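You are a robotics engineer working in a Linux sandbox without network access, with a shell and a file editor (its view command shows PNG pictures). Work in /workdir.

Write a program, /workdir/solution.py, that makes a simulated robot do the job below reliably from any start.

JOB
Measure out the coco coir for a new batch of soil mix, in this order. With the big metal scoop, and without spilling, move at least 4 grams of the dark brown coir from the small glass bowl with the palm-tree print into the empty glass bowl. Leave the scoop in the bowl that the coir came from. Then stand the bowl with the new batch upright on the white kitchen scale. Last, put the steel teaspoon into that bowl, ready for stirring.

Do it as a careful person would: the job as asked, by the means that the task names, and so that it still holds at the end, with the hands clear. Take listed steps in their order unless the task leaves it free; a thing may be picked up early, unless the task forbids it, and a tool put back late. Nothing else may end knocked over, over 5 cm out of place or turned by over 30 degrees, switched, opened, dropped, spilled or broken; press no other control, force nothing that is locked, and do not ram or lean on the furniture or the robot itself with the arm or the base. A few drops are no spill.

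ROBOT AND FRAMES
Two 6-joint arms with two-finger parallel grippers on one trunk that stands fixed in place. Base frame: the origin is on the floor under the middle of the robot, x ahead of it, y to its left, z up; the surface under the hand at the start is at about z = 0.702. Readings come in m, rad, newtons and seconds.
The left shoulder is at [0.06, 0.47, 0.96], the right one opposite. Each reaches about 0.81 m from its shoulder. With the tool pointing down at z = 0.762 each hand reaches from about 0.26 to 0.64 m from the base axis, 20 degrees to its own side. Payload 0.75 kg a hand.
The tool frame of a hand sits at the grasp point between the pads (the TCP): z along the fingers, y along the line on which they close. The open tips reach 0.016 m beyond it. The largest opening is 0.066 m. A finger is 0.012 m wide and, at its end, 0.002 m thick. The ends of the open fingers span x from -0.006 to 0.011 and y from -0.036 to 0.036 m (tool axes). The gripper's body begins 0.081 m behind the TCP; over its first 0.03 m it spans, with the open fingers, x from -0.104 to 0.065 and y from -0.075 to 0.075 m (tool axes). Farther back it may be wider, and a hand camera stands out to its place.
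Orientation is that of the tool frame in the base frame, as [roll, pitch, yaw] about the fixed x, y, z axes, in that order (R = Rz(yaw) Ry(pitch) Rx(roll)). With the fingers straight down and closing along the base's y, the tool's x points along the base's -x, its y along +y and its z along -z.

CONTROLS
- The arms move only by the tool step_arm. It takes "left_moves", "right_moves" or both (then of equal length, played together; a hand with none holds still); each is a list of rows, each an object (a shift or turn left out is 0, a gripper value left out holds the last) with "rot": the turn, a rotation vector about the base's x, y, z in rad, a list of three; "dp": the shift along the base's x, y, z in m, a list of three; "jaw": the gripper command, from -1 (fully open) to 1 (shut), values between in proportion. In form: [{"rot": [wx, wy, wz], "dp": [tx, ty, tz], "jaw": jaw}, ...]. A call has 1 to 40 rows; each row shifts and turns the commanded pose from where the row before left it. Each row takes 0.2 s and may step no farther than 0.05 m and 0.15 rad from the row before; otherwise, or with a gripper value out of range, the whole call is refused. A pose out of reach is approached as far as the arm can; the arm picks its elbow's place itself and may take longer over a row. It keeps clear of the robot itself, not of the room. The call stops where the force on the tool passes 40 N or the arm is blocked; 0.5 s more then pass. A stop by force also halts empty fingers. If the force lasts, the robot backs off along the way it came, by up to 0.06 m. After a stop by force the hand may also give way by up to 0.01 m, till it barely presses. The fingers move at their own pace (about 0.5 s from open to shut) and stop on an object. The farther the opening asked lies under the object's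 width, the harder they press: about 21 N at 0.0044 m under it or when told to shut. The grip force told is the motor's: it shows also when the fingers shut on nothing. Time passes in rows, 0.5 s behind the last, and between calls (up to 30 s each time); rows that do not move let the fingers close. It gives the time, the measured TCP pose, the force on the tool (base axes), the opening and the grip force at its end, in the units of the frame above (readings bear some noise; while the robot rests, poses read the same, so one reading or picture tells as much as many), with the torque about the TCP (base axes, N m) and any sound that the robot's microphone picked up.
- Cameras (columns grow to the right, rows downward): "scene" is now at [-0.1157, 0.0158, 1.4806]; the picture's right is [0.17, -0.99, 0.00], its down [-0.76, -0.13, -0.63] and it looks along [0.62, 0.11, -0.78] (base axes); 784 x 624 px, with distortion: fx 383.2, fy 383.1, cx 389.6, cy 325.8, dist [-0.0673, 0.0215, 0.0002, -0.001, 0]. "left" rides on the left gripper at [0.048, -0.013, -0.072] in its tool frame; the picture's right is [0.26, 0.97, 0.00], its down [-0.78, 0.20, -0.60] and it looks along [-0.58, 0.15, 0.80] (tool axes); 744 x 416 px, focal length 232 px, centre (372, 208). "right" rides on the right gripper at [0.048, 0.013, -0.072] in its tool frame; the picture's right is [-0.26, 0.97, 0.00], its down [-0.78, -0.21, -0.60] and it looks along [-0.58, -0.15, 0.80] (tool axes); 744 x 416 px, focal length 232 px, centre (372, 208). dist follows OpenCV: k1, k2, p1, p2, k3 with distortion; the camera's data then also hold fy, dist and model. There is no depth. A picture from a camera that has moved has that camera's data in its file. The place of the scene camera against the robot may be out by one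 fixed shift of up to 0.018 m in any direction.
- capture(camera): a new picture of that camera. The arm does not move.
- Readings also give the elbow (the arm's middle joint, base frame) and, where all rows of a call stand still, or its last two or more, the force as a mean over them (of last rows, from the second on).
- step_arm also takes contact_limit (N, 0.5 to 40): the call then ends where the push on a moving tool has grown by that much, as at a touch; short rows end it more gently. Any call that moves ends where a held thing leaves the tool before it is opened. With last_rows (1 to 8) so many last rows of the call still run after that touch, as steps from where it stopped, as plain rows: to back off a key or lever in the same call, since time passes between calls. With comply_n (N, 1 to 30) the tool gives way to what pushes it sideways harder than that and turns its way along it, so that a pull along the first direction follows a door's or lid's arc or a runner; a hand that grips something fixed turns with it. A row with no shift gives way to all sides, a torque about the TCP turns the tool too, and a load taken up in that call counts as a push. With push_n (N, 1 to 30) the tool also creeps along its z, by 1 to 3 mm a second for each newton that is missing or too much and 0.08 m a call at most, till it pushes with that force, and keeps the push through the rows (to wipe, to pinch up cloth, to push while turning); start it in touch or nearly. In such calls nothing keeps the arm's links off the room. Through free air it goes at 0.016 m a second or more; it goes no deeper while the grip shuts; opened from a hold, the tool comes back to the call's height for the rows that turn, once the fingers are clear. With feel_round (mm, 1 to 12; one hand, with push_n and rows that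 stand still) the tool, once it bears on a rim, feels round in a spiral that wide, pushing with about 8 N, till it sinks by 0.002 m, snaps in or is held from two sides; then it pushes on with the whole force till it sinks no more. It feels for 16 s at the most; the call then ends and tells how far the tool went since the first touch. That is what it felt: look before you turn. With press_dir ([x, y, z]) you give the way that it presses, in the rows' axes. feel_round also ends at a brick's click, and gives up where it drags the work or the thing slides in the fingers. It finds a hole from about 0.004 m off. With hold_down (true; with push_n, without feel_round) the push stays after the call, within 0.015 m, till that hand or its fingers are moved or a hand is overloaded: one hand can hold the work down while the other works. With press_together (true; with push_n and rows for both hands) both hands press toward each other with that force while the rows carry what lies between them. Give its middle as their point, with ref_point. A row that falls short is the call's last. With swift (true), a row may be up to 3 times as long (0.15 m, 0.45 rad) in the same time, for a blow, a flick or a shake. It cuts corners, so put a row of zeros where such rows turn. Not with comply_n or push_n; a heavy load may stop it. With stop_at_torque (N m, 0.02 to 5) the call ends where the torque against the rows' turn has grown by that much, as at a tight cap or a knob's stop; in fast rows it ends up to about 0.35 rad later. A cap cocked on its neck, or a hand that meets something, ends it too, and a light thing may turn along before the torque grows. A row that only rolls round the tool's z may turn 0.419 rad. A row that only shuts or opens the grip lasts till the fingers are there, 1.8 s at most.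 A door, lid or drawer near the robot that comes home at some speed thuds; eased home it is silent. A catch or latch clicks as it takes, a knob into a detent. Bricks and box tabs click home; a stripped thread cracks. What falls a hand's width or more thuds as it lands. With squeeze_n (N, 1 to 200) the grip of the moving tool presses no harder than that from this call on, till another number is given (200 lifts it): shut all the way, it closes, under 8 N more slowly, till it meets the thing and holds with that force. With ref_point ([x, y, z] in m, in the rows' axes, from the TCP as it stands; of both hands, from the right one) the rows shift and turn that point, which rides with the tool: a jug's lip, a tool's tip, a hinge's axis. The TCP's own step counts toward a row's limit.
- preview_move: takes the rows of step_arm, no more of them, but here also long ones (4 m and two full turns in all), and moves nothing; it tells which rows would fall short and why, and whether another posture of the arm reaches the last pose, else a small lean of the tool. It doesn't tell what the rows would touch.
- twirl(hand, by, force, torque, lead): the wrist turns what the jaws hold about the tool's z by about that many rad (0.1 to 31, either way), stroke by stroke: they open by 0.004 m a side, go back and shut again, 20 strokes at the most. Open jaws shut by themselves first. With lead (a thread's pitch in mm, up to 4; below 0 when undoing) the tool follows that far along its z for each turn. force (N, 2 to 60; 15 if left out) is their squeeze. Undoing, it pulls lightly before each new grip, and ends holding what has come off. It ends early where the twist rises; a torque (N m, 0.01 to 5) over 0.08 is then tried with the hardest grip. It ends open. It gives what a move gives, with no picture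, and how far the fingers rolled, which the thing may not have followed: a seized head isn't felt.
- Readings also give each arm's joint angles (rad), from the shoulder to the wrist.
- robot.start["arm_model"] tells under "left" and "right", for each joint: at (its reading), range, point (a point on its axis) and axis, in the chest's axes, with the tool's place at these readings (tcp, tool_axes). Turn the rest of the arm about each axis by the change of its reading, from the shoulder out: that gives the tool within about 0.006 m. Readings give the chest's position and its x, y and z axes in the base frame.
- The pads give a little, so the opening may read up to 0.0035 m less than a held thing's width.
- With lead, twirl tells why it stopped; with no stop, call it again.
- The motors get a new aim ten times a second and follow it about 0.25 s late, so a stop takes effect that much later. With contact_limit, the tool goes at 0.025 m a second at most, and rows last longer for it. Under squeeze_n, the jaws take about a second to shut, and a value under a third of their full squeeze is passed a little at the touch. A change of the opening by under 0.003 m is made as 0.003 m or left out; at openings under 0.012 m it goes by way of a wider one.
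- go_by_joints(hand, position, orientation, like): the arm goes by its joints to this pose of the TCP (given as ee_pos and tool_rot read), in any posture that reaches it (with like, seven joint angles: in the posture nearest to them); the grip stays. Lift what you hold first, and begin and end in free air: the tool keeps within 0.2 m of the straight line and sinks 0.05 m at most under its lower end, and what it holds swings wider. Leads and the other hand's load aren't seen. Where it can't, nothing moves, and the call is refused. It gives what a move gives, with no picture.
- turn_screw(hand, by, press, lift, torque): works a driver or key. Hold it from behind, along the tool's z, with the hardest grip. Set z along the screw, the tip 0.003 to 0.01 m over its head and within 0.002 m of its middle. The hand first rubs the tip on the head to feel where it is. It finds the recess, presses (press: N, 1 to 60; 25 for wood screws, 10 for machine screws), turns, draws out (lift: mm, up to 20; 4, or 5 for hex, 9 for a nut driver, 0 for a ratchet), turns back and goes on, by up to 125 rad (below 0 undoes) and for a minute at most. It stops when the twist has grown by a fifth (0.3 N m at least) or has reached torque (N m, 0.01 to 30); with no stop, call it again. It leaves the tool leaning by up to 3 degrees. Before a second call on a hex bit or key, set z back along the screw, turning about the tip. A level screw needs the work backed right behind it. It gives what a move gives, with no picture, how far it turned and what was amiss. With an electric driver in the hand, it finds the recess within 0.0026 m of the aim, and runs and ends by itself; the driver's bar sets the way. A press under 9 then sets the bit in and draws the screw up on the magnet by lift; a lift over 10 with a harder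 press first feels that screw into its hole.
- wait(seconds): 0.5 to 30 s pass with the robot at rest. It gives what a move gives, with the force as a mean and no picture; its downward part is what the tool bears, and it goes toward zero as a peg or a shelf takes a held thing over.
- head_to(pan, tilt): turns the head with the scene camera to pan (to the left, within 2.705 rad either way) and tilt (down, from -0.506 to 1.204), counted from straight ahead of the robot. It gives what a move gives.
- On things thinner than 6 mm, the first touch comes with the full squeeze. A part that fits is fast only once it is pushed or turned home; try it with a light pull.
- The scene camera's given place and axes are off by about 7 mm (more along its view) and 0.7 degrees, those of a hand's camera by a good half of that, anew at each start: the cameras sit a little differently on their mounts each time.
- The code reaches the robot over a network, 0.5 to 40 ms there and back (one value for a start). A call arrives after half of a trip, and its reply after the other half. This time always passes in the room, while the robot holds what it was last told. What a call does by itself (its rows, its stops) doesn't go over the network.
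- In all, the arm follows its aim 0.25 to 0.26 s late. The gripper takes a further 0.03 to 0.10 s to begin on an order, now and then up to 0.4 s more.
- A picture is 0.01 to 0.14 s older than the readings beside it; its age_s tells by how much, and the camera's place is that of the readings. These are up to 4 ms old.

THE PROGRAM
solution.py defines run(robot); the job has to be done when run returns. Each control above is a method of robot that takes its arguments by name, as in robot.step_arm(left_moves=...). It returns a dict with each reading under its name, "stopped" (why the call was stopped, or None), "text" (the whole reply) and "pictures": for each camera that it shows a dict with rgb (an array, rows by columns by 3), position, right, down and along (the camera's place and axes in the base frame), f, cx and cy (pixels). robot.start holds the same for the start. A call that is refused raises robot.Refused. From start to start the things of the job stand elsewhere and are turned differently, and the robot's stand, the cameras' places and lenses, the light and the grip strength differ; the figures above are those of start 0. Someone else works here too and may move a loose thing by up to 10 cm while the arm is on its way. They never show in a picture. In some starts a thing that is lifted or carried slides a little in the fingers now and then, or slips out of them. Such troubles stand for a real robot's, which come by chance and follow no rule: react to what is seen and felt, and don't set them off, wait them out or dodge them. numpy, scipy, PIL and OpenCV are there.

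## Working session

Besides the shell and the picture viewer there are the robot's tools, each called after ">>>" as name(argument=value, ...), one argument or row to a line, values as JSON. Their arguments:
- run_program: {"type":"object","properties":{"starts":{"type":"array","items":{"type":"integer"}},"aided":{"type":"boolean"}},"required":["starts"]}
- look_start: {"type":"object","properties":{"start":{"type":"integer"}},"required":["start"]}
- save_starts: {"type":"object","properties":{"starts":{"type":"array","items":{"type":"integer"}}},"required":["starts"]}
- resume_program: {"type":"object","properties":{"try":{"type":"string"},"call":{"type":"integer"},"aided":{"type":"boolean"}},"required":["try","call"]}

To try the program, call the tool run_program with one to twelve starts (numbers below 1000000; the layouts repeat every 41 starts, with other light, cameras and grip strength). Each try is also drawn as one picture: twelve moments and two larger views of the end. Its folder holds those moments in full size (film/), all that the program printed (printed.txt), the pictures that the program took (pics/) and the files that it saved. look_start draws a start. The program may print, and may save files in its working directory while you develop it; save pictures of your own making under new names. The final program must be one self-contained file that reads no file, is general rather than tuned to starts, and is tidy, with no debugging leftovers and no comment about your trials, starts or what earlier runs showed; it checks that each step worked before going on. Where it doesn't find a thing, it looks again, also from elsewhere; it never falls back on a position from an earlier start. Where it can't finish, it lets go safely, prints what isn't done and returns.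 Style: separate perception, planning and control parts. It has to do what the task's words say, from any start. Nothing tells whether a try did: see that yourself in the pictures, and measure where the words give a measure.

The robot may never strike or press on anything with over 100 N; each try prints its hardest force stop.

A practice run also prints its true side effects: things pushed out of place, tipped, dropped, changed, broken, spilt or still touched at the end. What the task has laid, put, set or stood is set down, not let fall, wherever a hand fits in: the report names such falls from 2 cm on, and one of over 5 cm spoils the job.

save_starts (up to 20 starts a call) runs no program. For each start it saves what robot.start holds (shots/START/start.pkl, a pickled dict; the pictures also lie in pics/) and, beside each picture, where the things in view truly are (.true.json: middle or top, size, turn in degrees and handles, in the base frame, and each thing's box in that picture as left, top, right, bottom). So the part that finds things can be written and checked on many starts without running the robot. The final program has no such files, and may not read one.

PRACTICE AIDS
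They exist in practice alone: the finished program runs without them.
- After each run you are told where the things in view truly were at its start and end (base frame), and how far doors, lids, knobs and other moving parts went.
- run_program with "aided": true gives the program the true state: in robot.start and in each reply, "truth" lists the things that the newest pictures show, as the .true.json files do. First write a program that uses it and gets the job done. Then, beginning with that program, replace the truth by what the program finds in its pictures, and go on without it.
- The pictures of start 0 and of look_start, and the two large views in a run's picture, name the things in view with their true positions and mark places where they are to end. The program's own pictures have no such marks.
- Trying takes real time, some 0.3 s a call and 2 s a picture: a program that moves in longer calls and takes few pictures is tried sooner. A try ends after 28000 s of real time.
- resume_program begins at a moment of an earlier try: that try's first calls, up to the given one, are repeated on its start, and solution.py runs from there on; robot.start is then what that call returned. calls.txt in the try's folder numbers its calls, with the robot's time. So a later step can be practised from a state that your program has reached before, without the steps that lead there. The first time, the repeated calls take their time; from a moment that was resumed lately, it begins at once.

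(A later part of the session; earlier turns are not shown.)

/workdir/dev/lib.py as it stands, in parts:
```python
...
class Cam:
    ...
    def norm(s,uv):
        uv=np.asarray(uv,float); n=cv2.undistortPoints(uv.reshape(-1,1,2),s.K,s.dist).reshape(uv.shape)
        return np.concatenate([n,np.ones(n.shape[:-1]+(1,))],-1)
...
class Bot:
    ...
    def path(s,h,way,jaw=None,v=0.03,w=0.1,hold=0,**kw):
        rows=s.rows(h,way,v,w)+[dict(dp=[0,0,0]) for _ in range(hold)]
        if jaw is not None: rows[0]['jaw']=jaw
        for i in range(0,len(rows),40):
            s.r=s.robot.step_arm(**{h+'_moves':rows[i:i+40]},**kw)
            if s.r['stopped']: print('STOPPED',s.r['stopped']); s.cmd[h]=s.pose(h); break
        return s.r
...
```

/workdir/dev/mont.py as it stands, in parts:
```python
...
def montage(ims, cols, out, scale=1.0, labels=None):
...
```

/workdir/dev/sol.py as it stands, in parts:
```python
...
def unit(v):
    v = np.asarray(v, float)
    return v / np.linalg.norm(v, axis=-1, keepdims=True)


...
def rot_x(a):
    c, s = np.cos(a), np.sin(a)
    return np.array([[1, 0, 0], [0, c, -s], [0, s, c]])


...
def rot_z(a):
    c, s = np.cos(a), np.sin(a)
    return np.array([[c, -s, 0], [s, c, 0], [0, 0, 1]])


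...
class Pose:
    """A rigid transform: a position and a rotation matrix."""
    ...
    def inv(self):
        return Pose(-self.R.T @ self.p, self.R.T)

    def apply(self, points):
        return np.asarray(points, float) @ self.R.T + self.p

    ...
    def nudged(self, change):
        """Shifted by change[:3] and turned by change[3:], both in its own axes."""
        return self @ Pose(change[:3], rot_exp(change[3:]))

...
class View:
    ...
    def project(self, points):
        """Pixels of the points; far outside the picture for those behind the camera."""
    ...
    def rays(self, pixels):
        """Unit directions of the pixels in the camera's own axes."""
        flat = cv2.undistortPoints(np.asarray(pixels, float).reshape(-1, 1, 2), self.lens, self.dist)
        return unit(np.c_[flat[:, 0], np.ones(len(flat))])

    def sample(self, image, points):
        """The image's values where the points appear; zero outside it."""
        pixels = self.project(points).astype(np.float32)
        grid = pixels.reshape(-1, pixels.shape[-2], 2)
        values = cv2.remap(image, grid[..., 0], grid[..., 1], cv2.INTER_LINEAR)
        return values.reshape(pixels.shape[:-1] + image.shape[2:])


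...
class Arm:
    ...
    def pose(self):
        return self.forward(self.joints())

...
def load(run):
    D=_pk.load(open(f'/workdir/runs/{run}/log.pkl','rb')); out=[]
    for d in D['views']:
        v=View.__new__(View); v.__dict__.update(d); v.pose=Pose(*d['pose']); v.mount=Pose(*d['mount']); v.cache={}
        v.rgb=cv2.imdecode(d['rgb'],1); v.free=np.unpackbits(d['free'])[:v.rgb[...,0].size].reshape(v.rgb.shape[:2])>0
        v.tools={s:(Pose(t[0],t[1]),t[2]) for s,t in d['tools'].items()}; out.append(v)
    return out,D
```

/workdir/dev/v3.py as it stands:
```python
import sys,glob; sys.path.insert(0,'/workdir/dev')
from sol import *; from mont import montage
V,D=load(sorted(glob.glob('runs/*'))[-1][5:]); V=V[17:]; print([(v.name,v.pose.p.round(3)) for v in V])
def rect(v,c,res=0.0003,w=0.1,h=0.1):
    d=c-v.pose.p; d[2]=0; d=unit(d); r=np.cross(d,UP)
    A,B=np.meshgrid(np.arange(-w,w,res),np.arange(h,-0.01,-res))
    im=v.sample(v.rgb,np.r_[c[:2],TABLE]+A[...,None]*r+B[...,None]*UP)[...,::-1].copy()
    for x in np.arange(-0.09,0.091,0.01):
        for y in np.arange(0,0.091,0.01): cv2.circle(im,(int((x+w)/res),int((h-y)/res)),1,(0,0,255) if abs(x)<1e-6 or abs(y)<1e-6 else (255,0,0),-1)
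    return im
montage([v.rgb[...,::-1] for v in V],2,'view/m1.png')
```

View /workdir/view/m1.png

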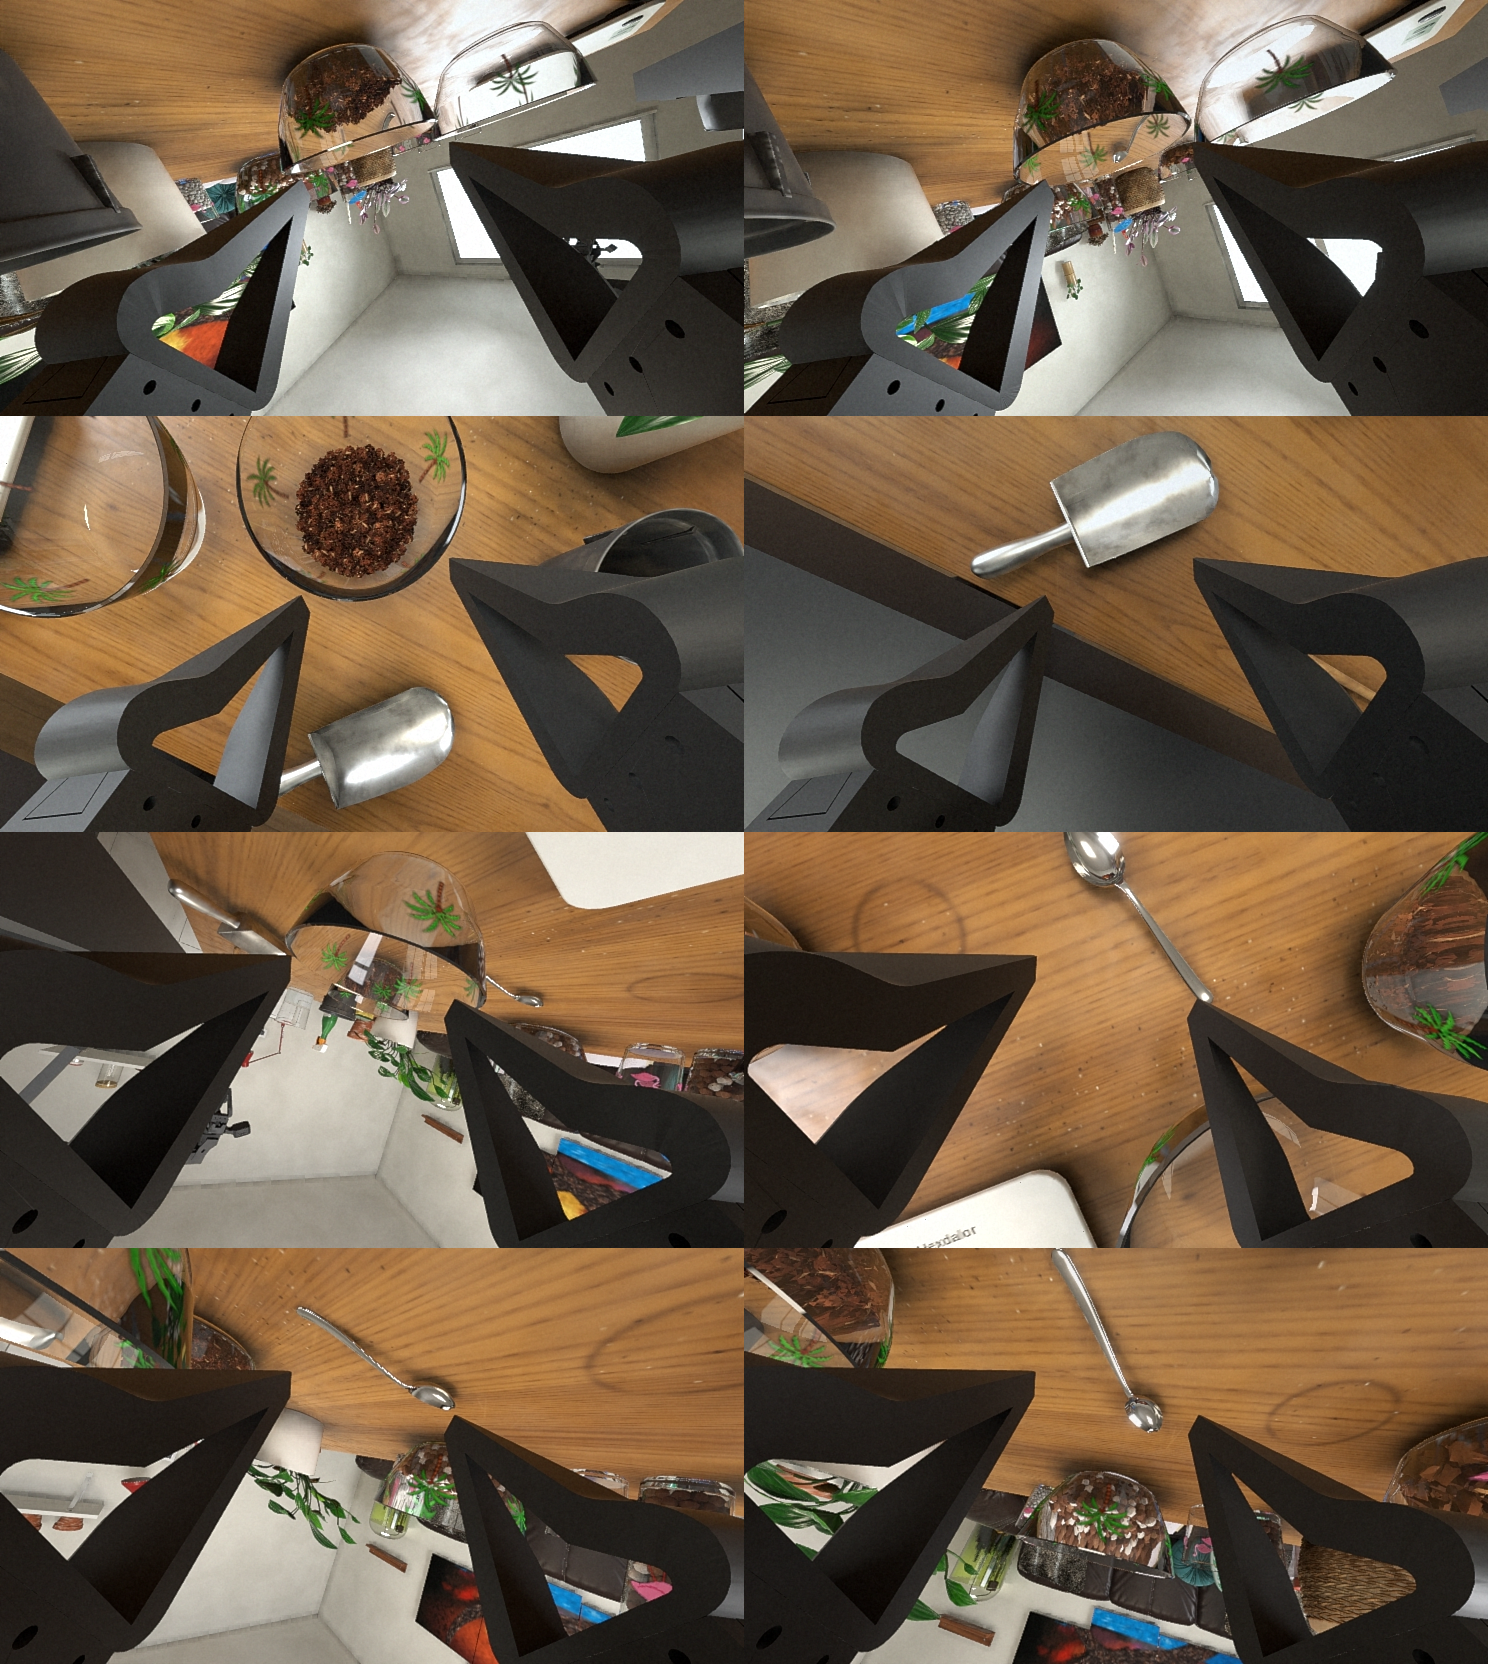

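```bash
cd /workdir; cat >> dev/v3.py <<'E'
S=np.array([0.46,-0.07,0.74]); M=np.array([0.37,0.1,0.74])
def rs(v,SP,plane,off,res=0.0003,w=0.1):
    a=np.arange(-w,w,res); b=np.arange(0.03,-0.03,-res); A,B=np.meshgrid(a,b)
    X=np.stack([A,B,np.full_like(A,off)],-1) if plane=='top' else np.stack([A,np.full_like(A,off),B],-1)
    im=v.sample(v.rgb,SP.apply(X))[...,::-1].copy()
    for x in np.arange(-0.09,0.091,0.01):
        for y in np.arange(-0.02,0.021,0.01): cv2.circle(im,(int((x+w)/res),int((b[0]-y)/res)),1,(0,0,255) if abs(x)<1e-6 or abs(y)<1e-6 else (255,0,0),-1)
    return im
SP=Pose([0.554,0.096,0.702],rot_z(np.radians(19)))
montage([rect(V[0],S),rect(V[1],S),rect(V[4],M),np.vstack([rs(V[5],SP,'top',0.009),rs(V[6],SP,'side',0)])],2,'view/m1.png')
E
python3 dev/v3.py >/dev/null
```

```text
(no output)
```

View /workdir/view/m1.png

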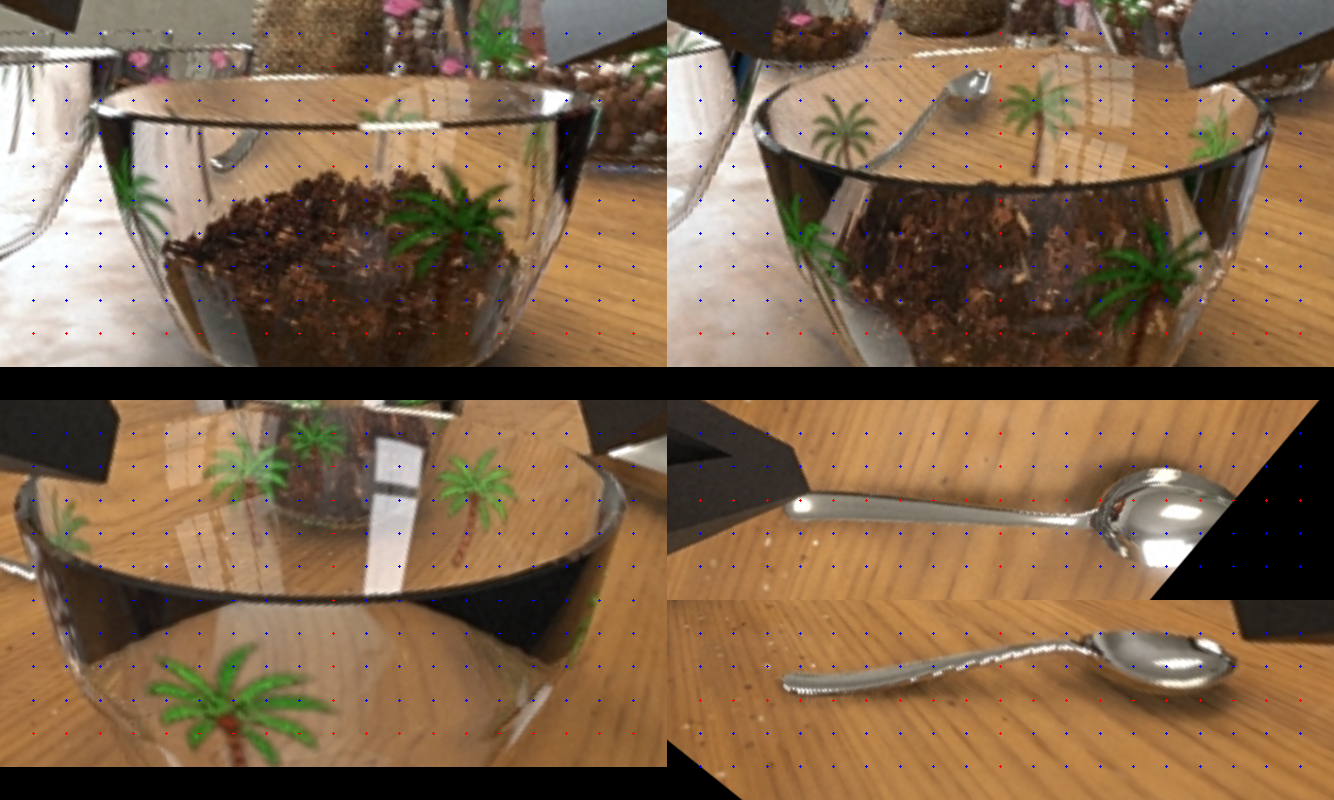

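```bash
cd /workdir; cat > dev/v4.py <<'E'
import sys,glob; sys.path.insert(0,'/workdir/dev')
from sol import *; from mont import montage
from scipy.optimize import least_squares
from scipy.interpolate import PchipInterpolator as PI
V7,_=load('007_start3'); V8,_=load('008_start0')
def TP(v):
    t=v.truth['flour scoop']; c=np.array(t['centre']); h=np.array(t['handles'][0]); return Pose(c,rot_z(np.radians(t['yaw'])))
# scoop frame: origin where handle axis meets the back wall, x to the tip
F0=Pose([0.020,0,0.001],rot_x(np.radians(11.2))@rot_z(np.pi))
groups=[(V7[-4:],TP(V7[-2])@F0),([V7[k] for k in (17,18)],TP(V7[17])@F0),([V8[k] for k in (19,20)],TP(V8[19])@F0)]
U=np.array([0,0.04,0.07,0.09,0.105,0.118,0.126,0.13])
sh0=np.r_[[0.0,0.04,0.07,0.09,0.105,0.118,0.127,0.13],[0.036,0.0375,0.0375,0.036,0.032,0.023,0.012,0],[0.0105,0.0105,0.010,0.006,-0.001,-0.010,-0.015,-0.017], [0.008,0.0075,0.0085,0.0105,0.009],0.07,-0.089]
def curves(sh):
    X,W,H=sh[:8],sh[8:16].copy(),sh[16:24]; W[-1]=0
    pts=np.c_[X,W,H]; full=np.r_[pts,pts[-2::-1]*[1,-1,1]]; s=np.r_[0,np.cumsum(np.linalg.norm(np.diff(np.r_[np.c_[sh0[:8],sh0[8:16],sh0[16:24]],(np.c_[sh0[:8],-sh0[8:16],sh0[16:24]])[-2::-1]],axis=0),axis=1))]
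    from scipy.interpolate import CubicSpline
    f=CubicSpline(s,full); t=np.linspace(0.002,s[-1]-0.002,110); rim=f(t); T=unit(f(t,1))
    b=np.linspace(-0.93,0.93,24)[:,None]; back=np.array([X[0],0,H[0]])+b*[0,W[0],0]
    return np.r_[rim,back],np.r_[T,np.tile([0,1,0],(24,1))]
def metal(v):
    f=v.rgb.astype(np.float32)+8; return np.log(f[...,0]/f[...,2])
def measure(v,X,T,rad):
    u=v.project(X); t=unit(v.project(X+T*1e-3)-u+1e-9); n=np.c_[-t[:,1],t[:,0]]
    o=np.arange(-rad,rad+0.01,0.25); g=(u[:,None]+n[:,None]*o[None,:,None]).astype(np.float32)
    im=cv2.GaussianBlur(v.rgb.astype(np.float32),(0,0),0.6); p=cv2.remap(im,g[...,0],g[...,1],cv2.INTER_LINEAR)
    d=np.linalg.norm(p[:,4:]-p[:,:-4],axis=2); k=d.argmax(1); ok=(d.max(1)>15)&(u[:,0]>8)&(u[:,0]<736)&(u[:,1]>8)&(u[:,1]<408)
    return u+n*o[2:-2][k][:,None],n,ok
x=np.r_[sh0,np.zeros(18)]
for rad in (9,7,5,4,3,2.5,2.5):
    M=[]
    X,T=curves(x[:31])
    for g,(vs,S) in enumerate(groups):
        S2=S.nudged(x[31+6*g:37+6*g])
        for v in vs: M.append((g,v,*measure(v,S2.apply(X),T@S2.R.T,rad*(2 if g==1 else 1))))
    def res(x):
        X,T=curves(x[:31]); r=[]
        for g,v,u,n,ok in M:
            r.append((((v.project(groups[g][1].nudged(x[31+6*g:37+6*g]).apply(X))-u)*n).sum(1)*ok)*(0.5 if g==1 else 1))
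        return np.r_[np.concatenate(r),(x[:8]-sh0[:8])/[0.0001,0.0003,0.0003,0.001,0.001,0.002,0.002,0.004],(x[8:31]-sh0[8:])/0.005,x[31:]/np.tile([0.004,0.004,0.002,0.05,0.03,0.05],3)]
    x=least_squares(res,x,loss='cauchy',f_scale=max(rad/4,0.7),x_scale=0.01,max_nfev=15).x
print(np.round(x[:24].reshape(3,8)*1000,1)); print(x[31:].reshape(3,6)*[1000,1000,1000,57.3,57.3,57.3])
ims=[]
def rect(v,S,plane,off,res=0.00035):
    a=np.arange(-0.1,0.145,res); b=np.arange(0.05,-0.05,-res) if plane=='top' else np.arange(0.035,-0.035,-res); A,B=np.meshgrid(a,b)
    X=np.stack([A,B,np.full_like(A,off)],-1) if plane=='top' else np.stack([A,np.full_like(A,off),B],-1)
    im=v.sample(v.rgb,S.apply(X))[...,::-1].copy()
    for xx in np.arange(-0.09,0.141,0.01):
        for y in np.arange(-0.04,0.041,0.01): cv2.circle(im,(int((xx+0.1)/res),int((b[0]-y)/res)),1,(0,0,255) if abs(xx)<1e-6 or abs(y)<1e-6 else (255,0,0),-1)
    c=S.inv().apply(v.pose.p); C=curves(x[:31])[0]; ax=2 if plane=='top' else 1; C=c+(C-c)*((off-c[ax])/(C[:,ax]-c[ax]))[:,None]
    for p in C: cv2.circle(im,(int((p[0]+0.1)/res),int((b[0]-p[3-ax])/res)),1,(0,255,0),-1)
    return im
G=[g[1].nudged(x[31+6*k:37+6*k]) for k,g in enumerate(groups)]
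for g in G[1:]: print('rest',g.p[2],Rotation.from_matrix(g.R).as_euler('xyz',degrees=True))
montage([rect(V7[-4],G[0],'side',0),rect(V7[-3],G[0],'side',0),rect(V7[18],G[1],'top',0.003),rect(V8[20],G[2],'top',0.003)],2,'view/m1.png')
E
python3 dev/v4.py
cat > dev/v5.py <<'E'
import sys,glob; sys.path.insert(0,'/workdir/dev')
from sol import *; from mont import montage
V,_=load('008_start0')
for v in (V[0],V[20],V[21],V[8]):
    res=0.001; Y,Z=np.meshgrid(np.arange(-0.3,-0.1,res),np.arange(0.9,0.66,-res)); print(v.name,v.pose.p)
    for x in (0.14,0.16):
        im=v.sample(v.rgb,np.stack([np.full_like(Y,x),Y,Z],-1)).astype(float).mean(1); d=np.linalg.norm(np.diff(im,axis=0),axis=1)
        k=[i for i in range(2,len(d)-2) if d[i]==d[i-2:i+3].max() and d[i]>2.5]; print('  ',x,[(round(Z[i,0]-0.0005,4),im[i-2].round().astype(int).tolist(),im[i+3].round().astype(int).tolist()) for i in k][:4])
E
python3 dev/v5.py
```

```text
[[ -0.   40.   70.   86.4 105.  120.8 127.8 130.9]
 [ 35.5  37.4  37.6  37.3  35.6  24.8   6.4   0. ]
 [ 10.5  10.7  10.    6.6  -1.3  -9.2 -15.7 -21.8]]
[[ 1.769 -1.593  0.205 -0.12   0.273  0.293]
 [ 0.961 -3.237 -1.325  1.522  0.374  0.896]
 [-0.756 -1.824  0.298  0.534 -0.742 -0.886]]
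rest 0.7233288227456506 [-9.675  0.53  56.813]
rest 0.7246471652036319 [-10.66   -0.896 -38.729]
scene [-0.116  0.008  1.474]
   0.14 []
   0.16 [(np.float64(0.8705), [93, 73, 52], [72, 61, 48])]
right [ 0.236 -0.185  0.933]
   0.14 [(np.float64(0.8855), [0, 0, 0], [10, 10, 10]), (np.float64(0.8825), [7, 7, 7], [14, 14, 14]), (np.float64(0.8745), [17, 17, 16], [27, 27, 25]), (np.float64(0.8645), [37, 37, 35], [52, 53, 51])]
   0.16 [(np.float64(0.8965), [0, 0, 0], [7, 7, 7]), (np.float64(0.8865), [13, 13, 13], [22, 22, 21]), (np.float64(0.8825), [20, 20, 19], [31, 31, 30]), (np.float64(0.8785), [29, 29, 27], [44, 45, 43])]
left [0.271 0.274 0.84 ]
   0.14 [(np.float64(0.8405), [36, 27, 20], [31, 21, 12]), (np.float64(0.7395), [56, 49, 42], [147, 140, 129]), (np.float64(0.6925), [127, 118, 106], [115, 107, 96]), (np.float64(0.6765), [101, 92, 82], [90, 69, 51])]
   0.16 [(np.float64(0.8485), [36, 32, 27], [42, 33, 24]), (np.float64(0.8445), [42, 34, 26], [37, 26, 16]), (np.float64(0.7555), [65, 58, 51], [163, 156, 146]), (np.float64(0.7145), [140, 132, 120], [130, 123, 112])]
right [ 0.222 -0.21   1.138]
   0.14 []
   0.16 []
```

View /workdir/view/m1.png

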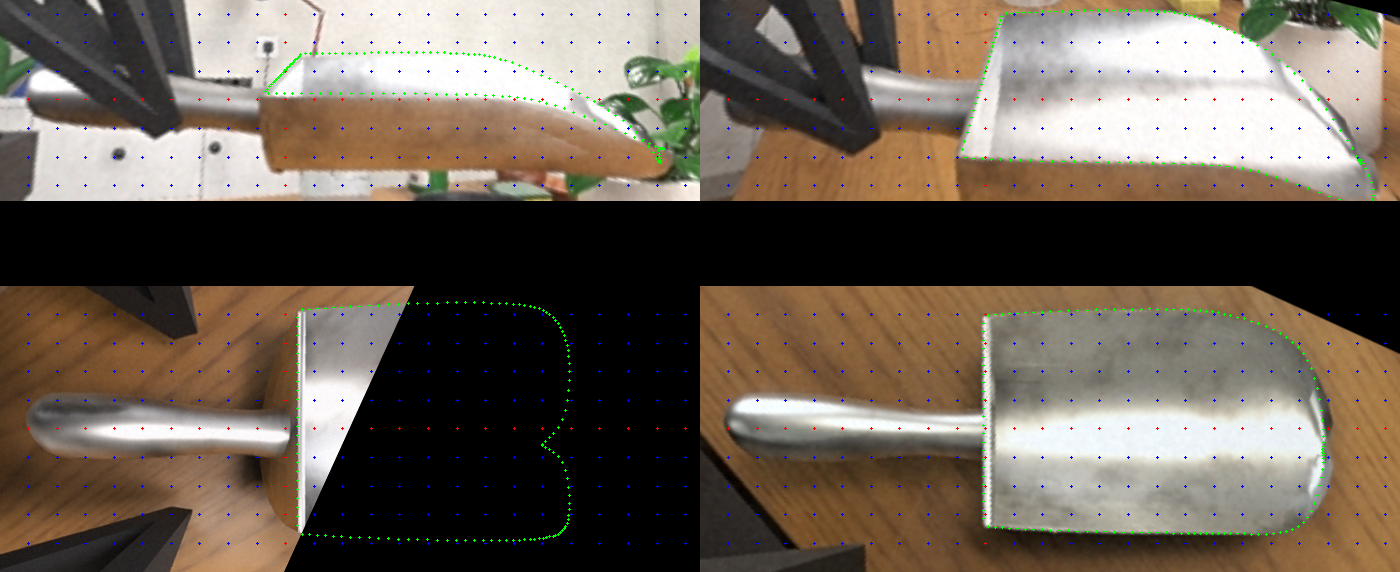

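```bash
cd /workdir; cat > dev/v5.py <<'E'
import sys,glob; sys.path.insert(0,'/workdir/dev')
from sol import *; from mont import montage
V,_=load('008_start0'); W,_=load('007_start3')
def show(v,px):
    d=v.rays([px])[0]@v.pose.R.T; return v.pose.p[[0,2]],d[[0,2]]
def tri(*L):
    A=np.array([[d[1],-d[0]] for p,d in L]); b=np.array([d[1]*p[0]-d[0]*p[1] for p,d in L]); x=np.linalg.lstsq(A,b,rcond=None)[0]; return x,(A@x-b)/np.linalg.norm(A,axis=1)
sc=(np.array([-0.116,1.474]),np.array([0.276,-0.6035]))
print('top',tri(sc,show(V[20],(20,537-416-0))))
ims=[]
for v in (V[20],W[-4],W[-3],W[-1]):
    im=np.clip((v.rgb[...,::-1]/255.)**0.6*255,0,255).astype(np.uint8).copy()
    for (x,z),c in (((0.18,0.83),(0,0,255)),((0.18,0.79),(0,255,0))):
        for p in v.project(np.c_[np.full(60,x),np.linspace(-0.6,0.6,60),np.full(60,z)]): cv2.circle(im,(int(p[0]),int(p[1])),1,c,-1)
    ims.append(im)
montage(ims,2,'view/m1.png')
E
python3 dev/v5.py
```

```text
top (array([0.18 , 0.827]), array([-0., -0.]))
```

View /workdir/view/m1.png

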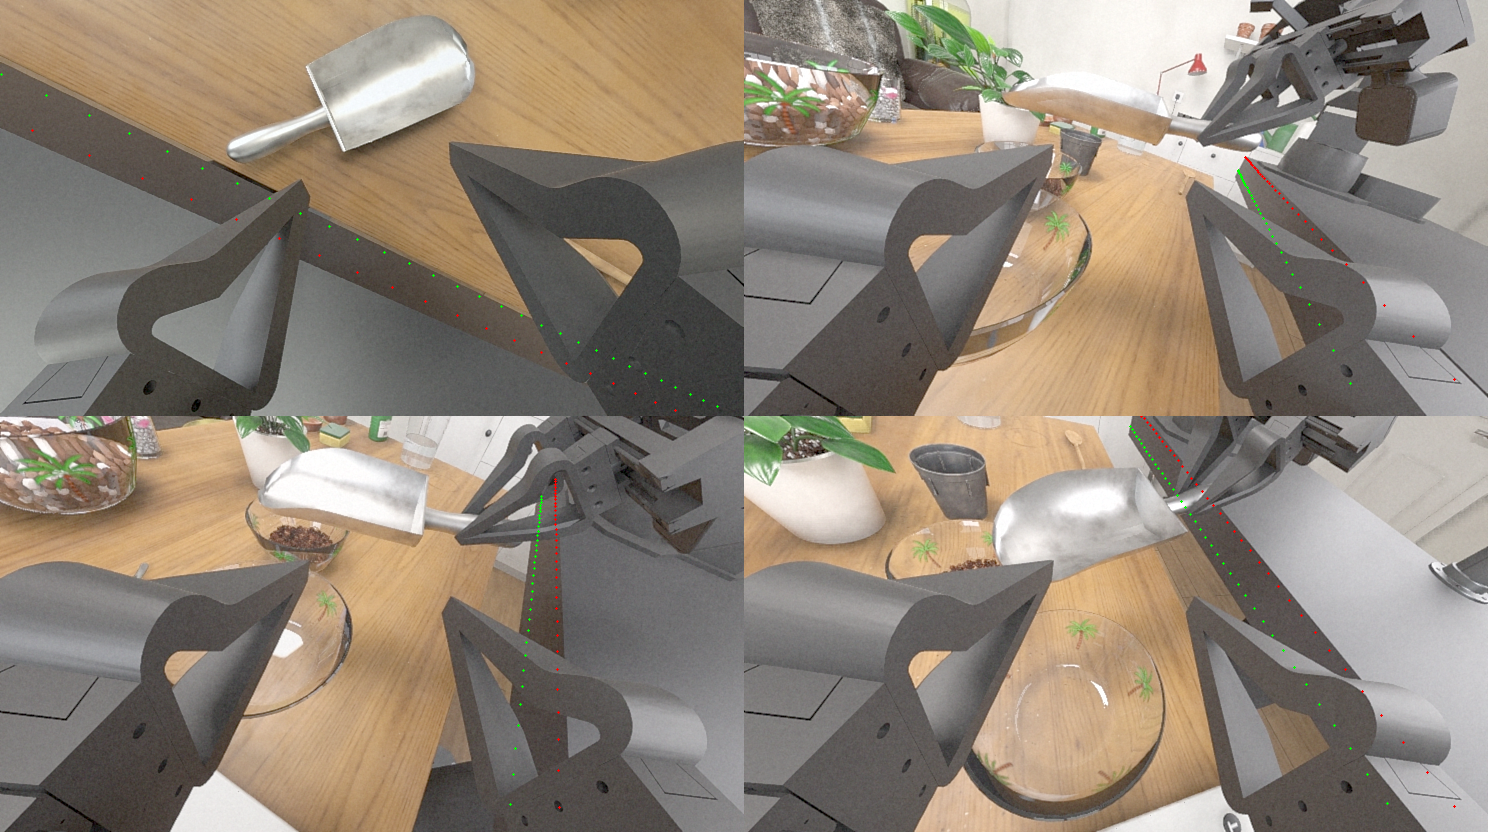

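```bash
cd /workdir; ls; ls src dev runs; cat src/10_geometry.py
```

```text
__pycache__
dev
pics
runs
shots
solution.py
src
start0
view
dev:
__pycache__
build.sh
cal.py
cal2.py
common.py
design.py
e1.py
e2.py
fitm.py
fitm0.py
harness.py
lib.py
mont.py
sfm.py
sol.py
summ.py
v1.py
v2.py
v3.py
v4.py
v5.py

runs:
004_start0
005_start0
005_start3
005_start7
006_start0
007_start3
008_start0

src:
10_geometry.py
20_control.py
30_calibration.py
"""Measure out coco coir: scoop it into the empty bowl, leave the scoop in the
coir bowl, stand the new batch on the scale and put the teaspoon into it.

Parts: geometry, control, perception, planning, and the job that ties them together.
All lengths are in metres, all angles in radians, all poses in the base frame.
"""
import cv2
import numpy as np
from scipy.spatial.transform import Rotation

cv2.setNumThreads(1)

# =============================================================================
# Geometry
# =============================================================================

TABLE = 0.702
UP = np.array([0.0, 0.0, 1.0])
SIDES = ("right", "left")


class Trouble(Exception):
    """A step that could not be done."""


def unit(v):
    v = np.asarray(v, float)
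    return v / np.linalg.norm(v, axis=-1, keepdims=True)


def wrap(angle):
    return (angle + np.pi) % (2 * np.pi) - np.pi


def heading(angle):
    return np.array([np.cos(angle), np.sin(angle), 0.0])


def bearing(v):
    return np.arctan2(v[1], v[0])


def rot_x(a):
    c, s = np.cos(a), np.sin(a)
    return np.array([[1, 0, 0], [0, c, -s], [0, s, c]])


def rot_y(a):
    c, s = np.cos(a), np.sin(a)
    return np.array([[c, 0, s], [0, 1, 0], [-s, 0, c]])


def rot_z(a):
    c, s = np.cos(a), np.sin(a)
    return np.array([[c, -s, 0], [s, c, 0], [0, 0, 1]])


def rot_exp(w):
    return cv2.Rodrigues(np.asarray(w, float))[0]


def rot_log(R):
    return Rotation.from_matrix(R).as_rotvec()


class Pose:
    """A rigid transform: a position and a rotation matrix."""

    def __init__(self, p=(0, 0, 0), R=np.eye(3)):
        self.p = np.array(p, float)
        self.R = np.array(R, float)

    def __matmul__(self, other):
        return Pose(self.p + self.R @ other.p, self.R @ other.R)

    def inv(self):
        return Pose(-self.R.T @ self.p, self.R.T)

    def apply(self, points):
        return np.asarray(points, float) @ self.R.T + self.p

    def shifted(self, shift):
        return Pose(self.p + shift, self.R)

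    def nudged(self, change):
        """Shifted by change[:3] and turned by change[3:], both in its own axes."""
        return self @ Pose(change[:3], rot_exp(change[3:]))

    def toward(self, other, share):
        turn = rot_exp(share * rot_log(other.R @ self.R.T))
        return Pose(self.p + share * (other.p - self.p), turn @ self.R)

    def gap(self, other):
        """Distance and angle to another pose."""
        return np.linalg.norm(other.p - self.p), np.linalg.norm(rot_log(other.R @ self.R.T))


def in_steps(poses, step=0.01, turn=0.06):
    """The poses, with more put between them so that neighbours lie close."""
    dense = [poses[0]]
    for a, b in zip(poses, poses[1:]):
        distance, angle = a.gap(b)
        n = int(max(distance / step, angle / turn)) + 1
        dense += [a.toward(b, (k + 1) / n) for k in range(n)]
    return dense


class Kinematics:
    """One arm's six joints, from the shoulder out."""

    UPPER, FORE, HAND, CRANK = 0.3059, 0.3, 0.1997, 0.1974

    def __init__(self, side, start):
        model = start["arm_model"][side]
        limits = np.delete(np.array(model["range"]), 2, axis=0)
        self.low, self.high = limits.T
        self.shoulder = np.array(start["chest position"]) + model["point"][1]
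        self.sign = 1 if side == "right" else -1

    def links(self, q):
        """The elbow's place, the wrist's place and the tool's pose."""
        waist = rot_z(self.sign * q[0])
        fore = waist @ rot_y(q[1] + q[2])
        R = fore @ rot_z(self.sign * q[3]) @ rot_y(q[4]) @ rot_z(self.sign * q[5])
        elbow = self.shoulder + (waist @ rot_y(q[1] + self.CRANK))[:, 2] * self.UPPER
        wrist = elbow + fore[:, 2] * self.FORE
        return elbow, wrist, Pose(wrist + R[:, 2] * self.HAND, R)

    def forward(self, q):
        return self.links(q)[2]

    def inverse(self, tool):
        """Joint angles with the elbow up and the wrist bent down, or None."""
        d = tool.p - tool.R[:, 2] * self.HAND - self.shoulder
        span = np.linalg.norm(d)
        if not 0.02 < span < self.UPPER + self.FORE - 1e-4:
            return None
        rise = np.arctan2(np.hypot(d[0], d[1]), d[2])
        upper = rise - np.arccos((self.UPPER**2 + span**2 - self.FORE**2) / (2 * self.UPPER * span))
        fore = rise + np.arccos((self.FORE**2 + span**2 - self.UPPER**2) / (2 * self.FORE * span))
        M = (rot_z(bearing(d)) @ rot_y(fore)).T @ tool.R
        return np.array([self.sign * bearing(d), upper - self.CRANK, fore - upper + self.CRANK,
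                         self.sign * np.arctan2(M[1, 2], M[0, 2]),
                         np.arccos(np.clip(M[2, 2], -1, 1)),
                         self.sign * np.arctan2(M[2, 1], -M[2, 0])])


class View:
    """A picture with its camera's pose and lens."""

    def __init__(self, picture, name):
        self.name = name
        self.rgb = picture["rgb"]
        u, _, vt = np.linalg.svd(np.column_stack([picture[k] for k in ("right", "down", "along")]))
        self.pose = Pose(picture["position"], u @ vt)
        self.lens = np.array([[picture["f"], 0, picture["cx"] - 0.5],
                              [0, picture.get("fy", picture["f"]), picture["cy"] - 0.5], [0, 0, 1]])
        self.dist = np.array(picture.get("dist", np.zeros(5)), float)
        self.joints = None
        self.mount = None
        self.free = np.ones(self.rgb.shape[:2], bool)
        self.cache = {}

    def project(self, points):
        """Pixels of the points; far outside the picture for those behind the camera."""
        c = (np.asarray(points, float) - self.pose.p) @ self.pose.R
        depth = np.maximum(c[..., 2], 1e-4)
        x, y = c[..., 0] / depth, c[..., 1] / depth
        if self.dist.any():
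            k1, k2, p1, p2, k3 = self.dist
            r2 = np.minimum(x * x + y * y, 3.0)
            gain = 1 + r2 * (k1 + r2 * (k2 + r2 * k3))
            x, y = (x * gain + 2 * p1 * x * y + p2 * (r2 + 2 * x * x),
                    y * gain + p1 * (r2 + 2 * y * y) + 2 * p2 * x * y)
        pixels = np.stack([x, y], -1) * np.diag(self.lens)[:2] + self.lens[:2, 2]
        return np.where(c[..., 2:] > 1e-3, np.clip(pixels, -1e4, 1e4), -1e4)

    def rays(self, pixels):
        """Unit directions of the pixels in the camera's own axes."""
        flat = cv2.undistortPoints(np.asarray(pixels, float).reshape(-1, 1, 2), self.lens, self.dist)
        return unit(np.c_[flat[:, 0], np.ones(len(flat))])

    def sample(self, image, points):
        """The image's values where the points appear; zero outside it."""
        pixels = self.project(points).astype(np.float32)
        grid = pixels.reshape(-1, pixels.shape[-2], 2)
        values = cv2.remap(image, grid[..., 0], grid[..., 1], cv2.INTER_LINEAR)
        return values.reshape(pixels.shape[:-1] + image.shape[2:])


class Grid:
    """A rectangle of the table seen from above: rows run along x, columns along y."""

    def __init__(self, x0, x1, y0, y1, cell):
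        self.origin, self.cell = np.array([x0, y0]), cell
        self.x, self.y = np.meshgrid(np.arange(x0, x1, cell), np.arange(y0, y1, cell), indexing="ij")

    def points(self, z):
        return np.stack([self.x, self.y, np.full_like(self.x, z)], -1)

    def place(self, index):
        return self.origin + np.asarray(index) * self.cell
```

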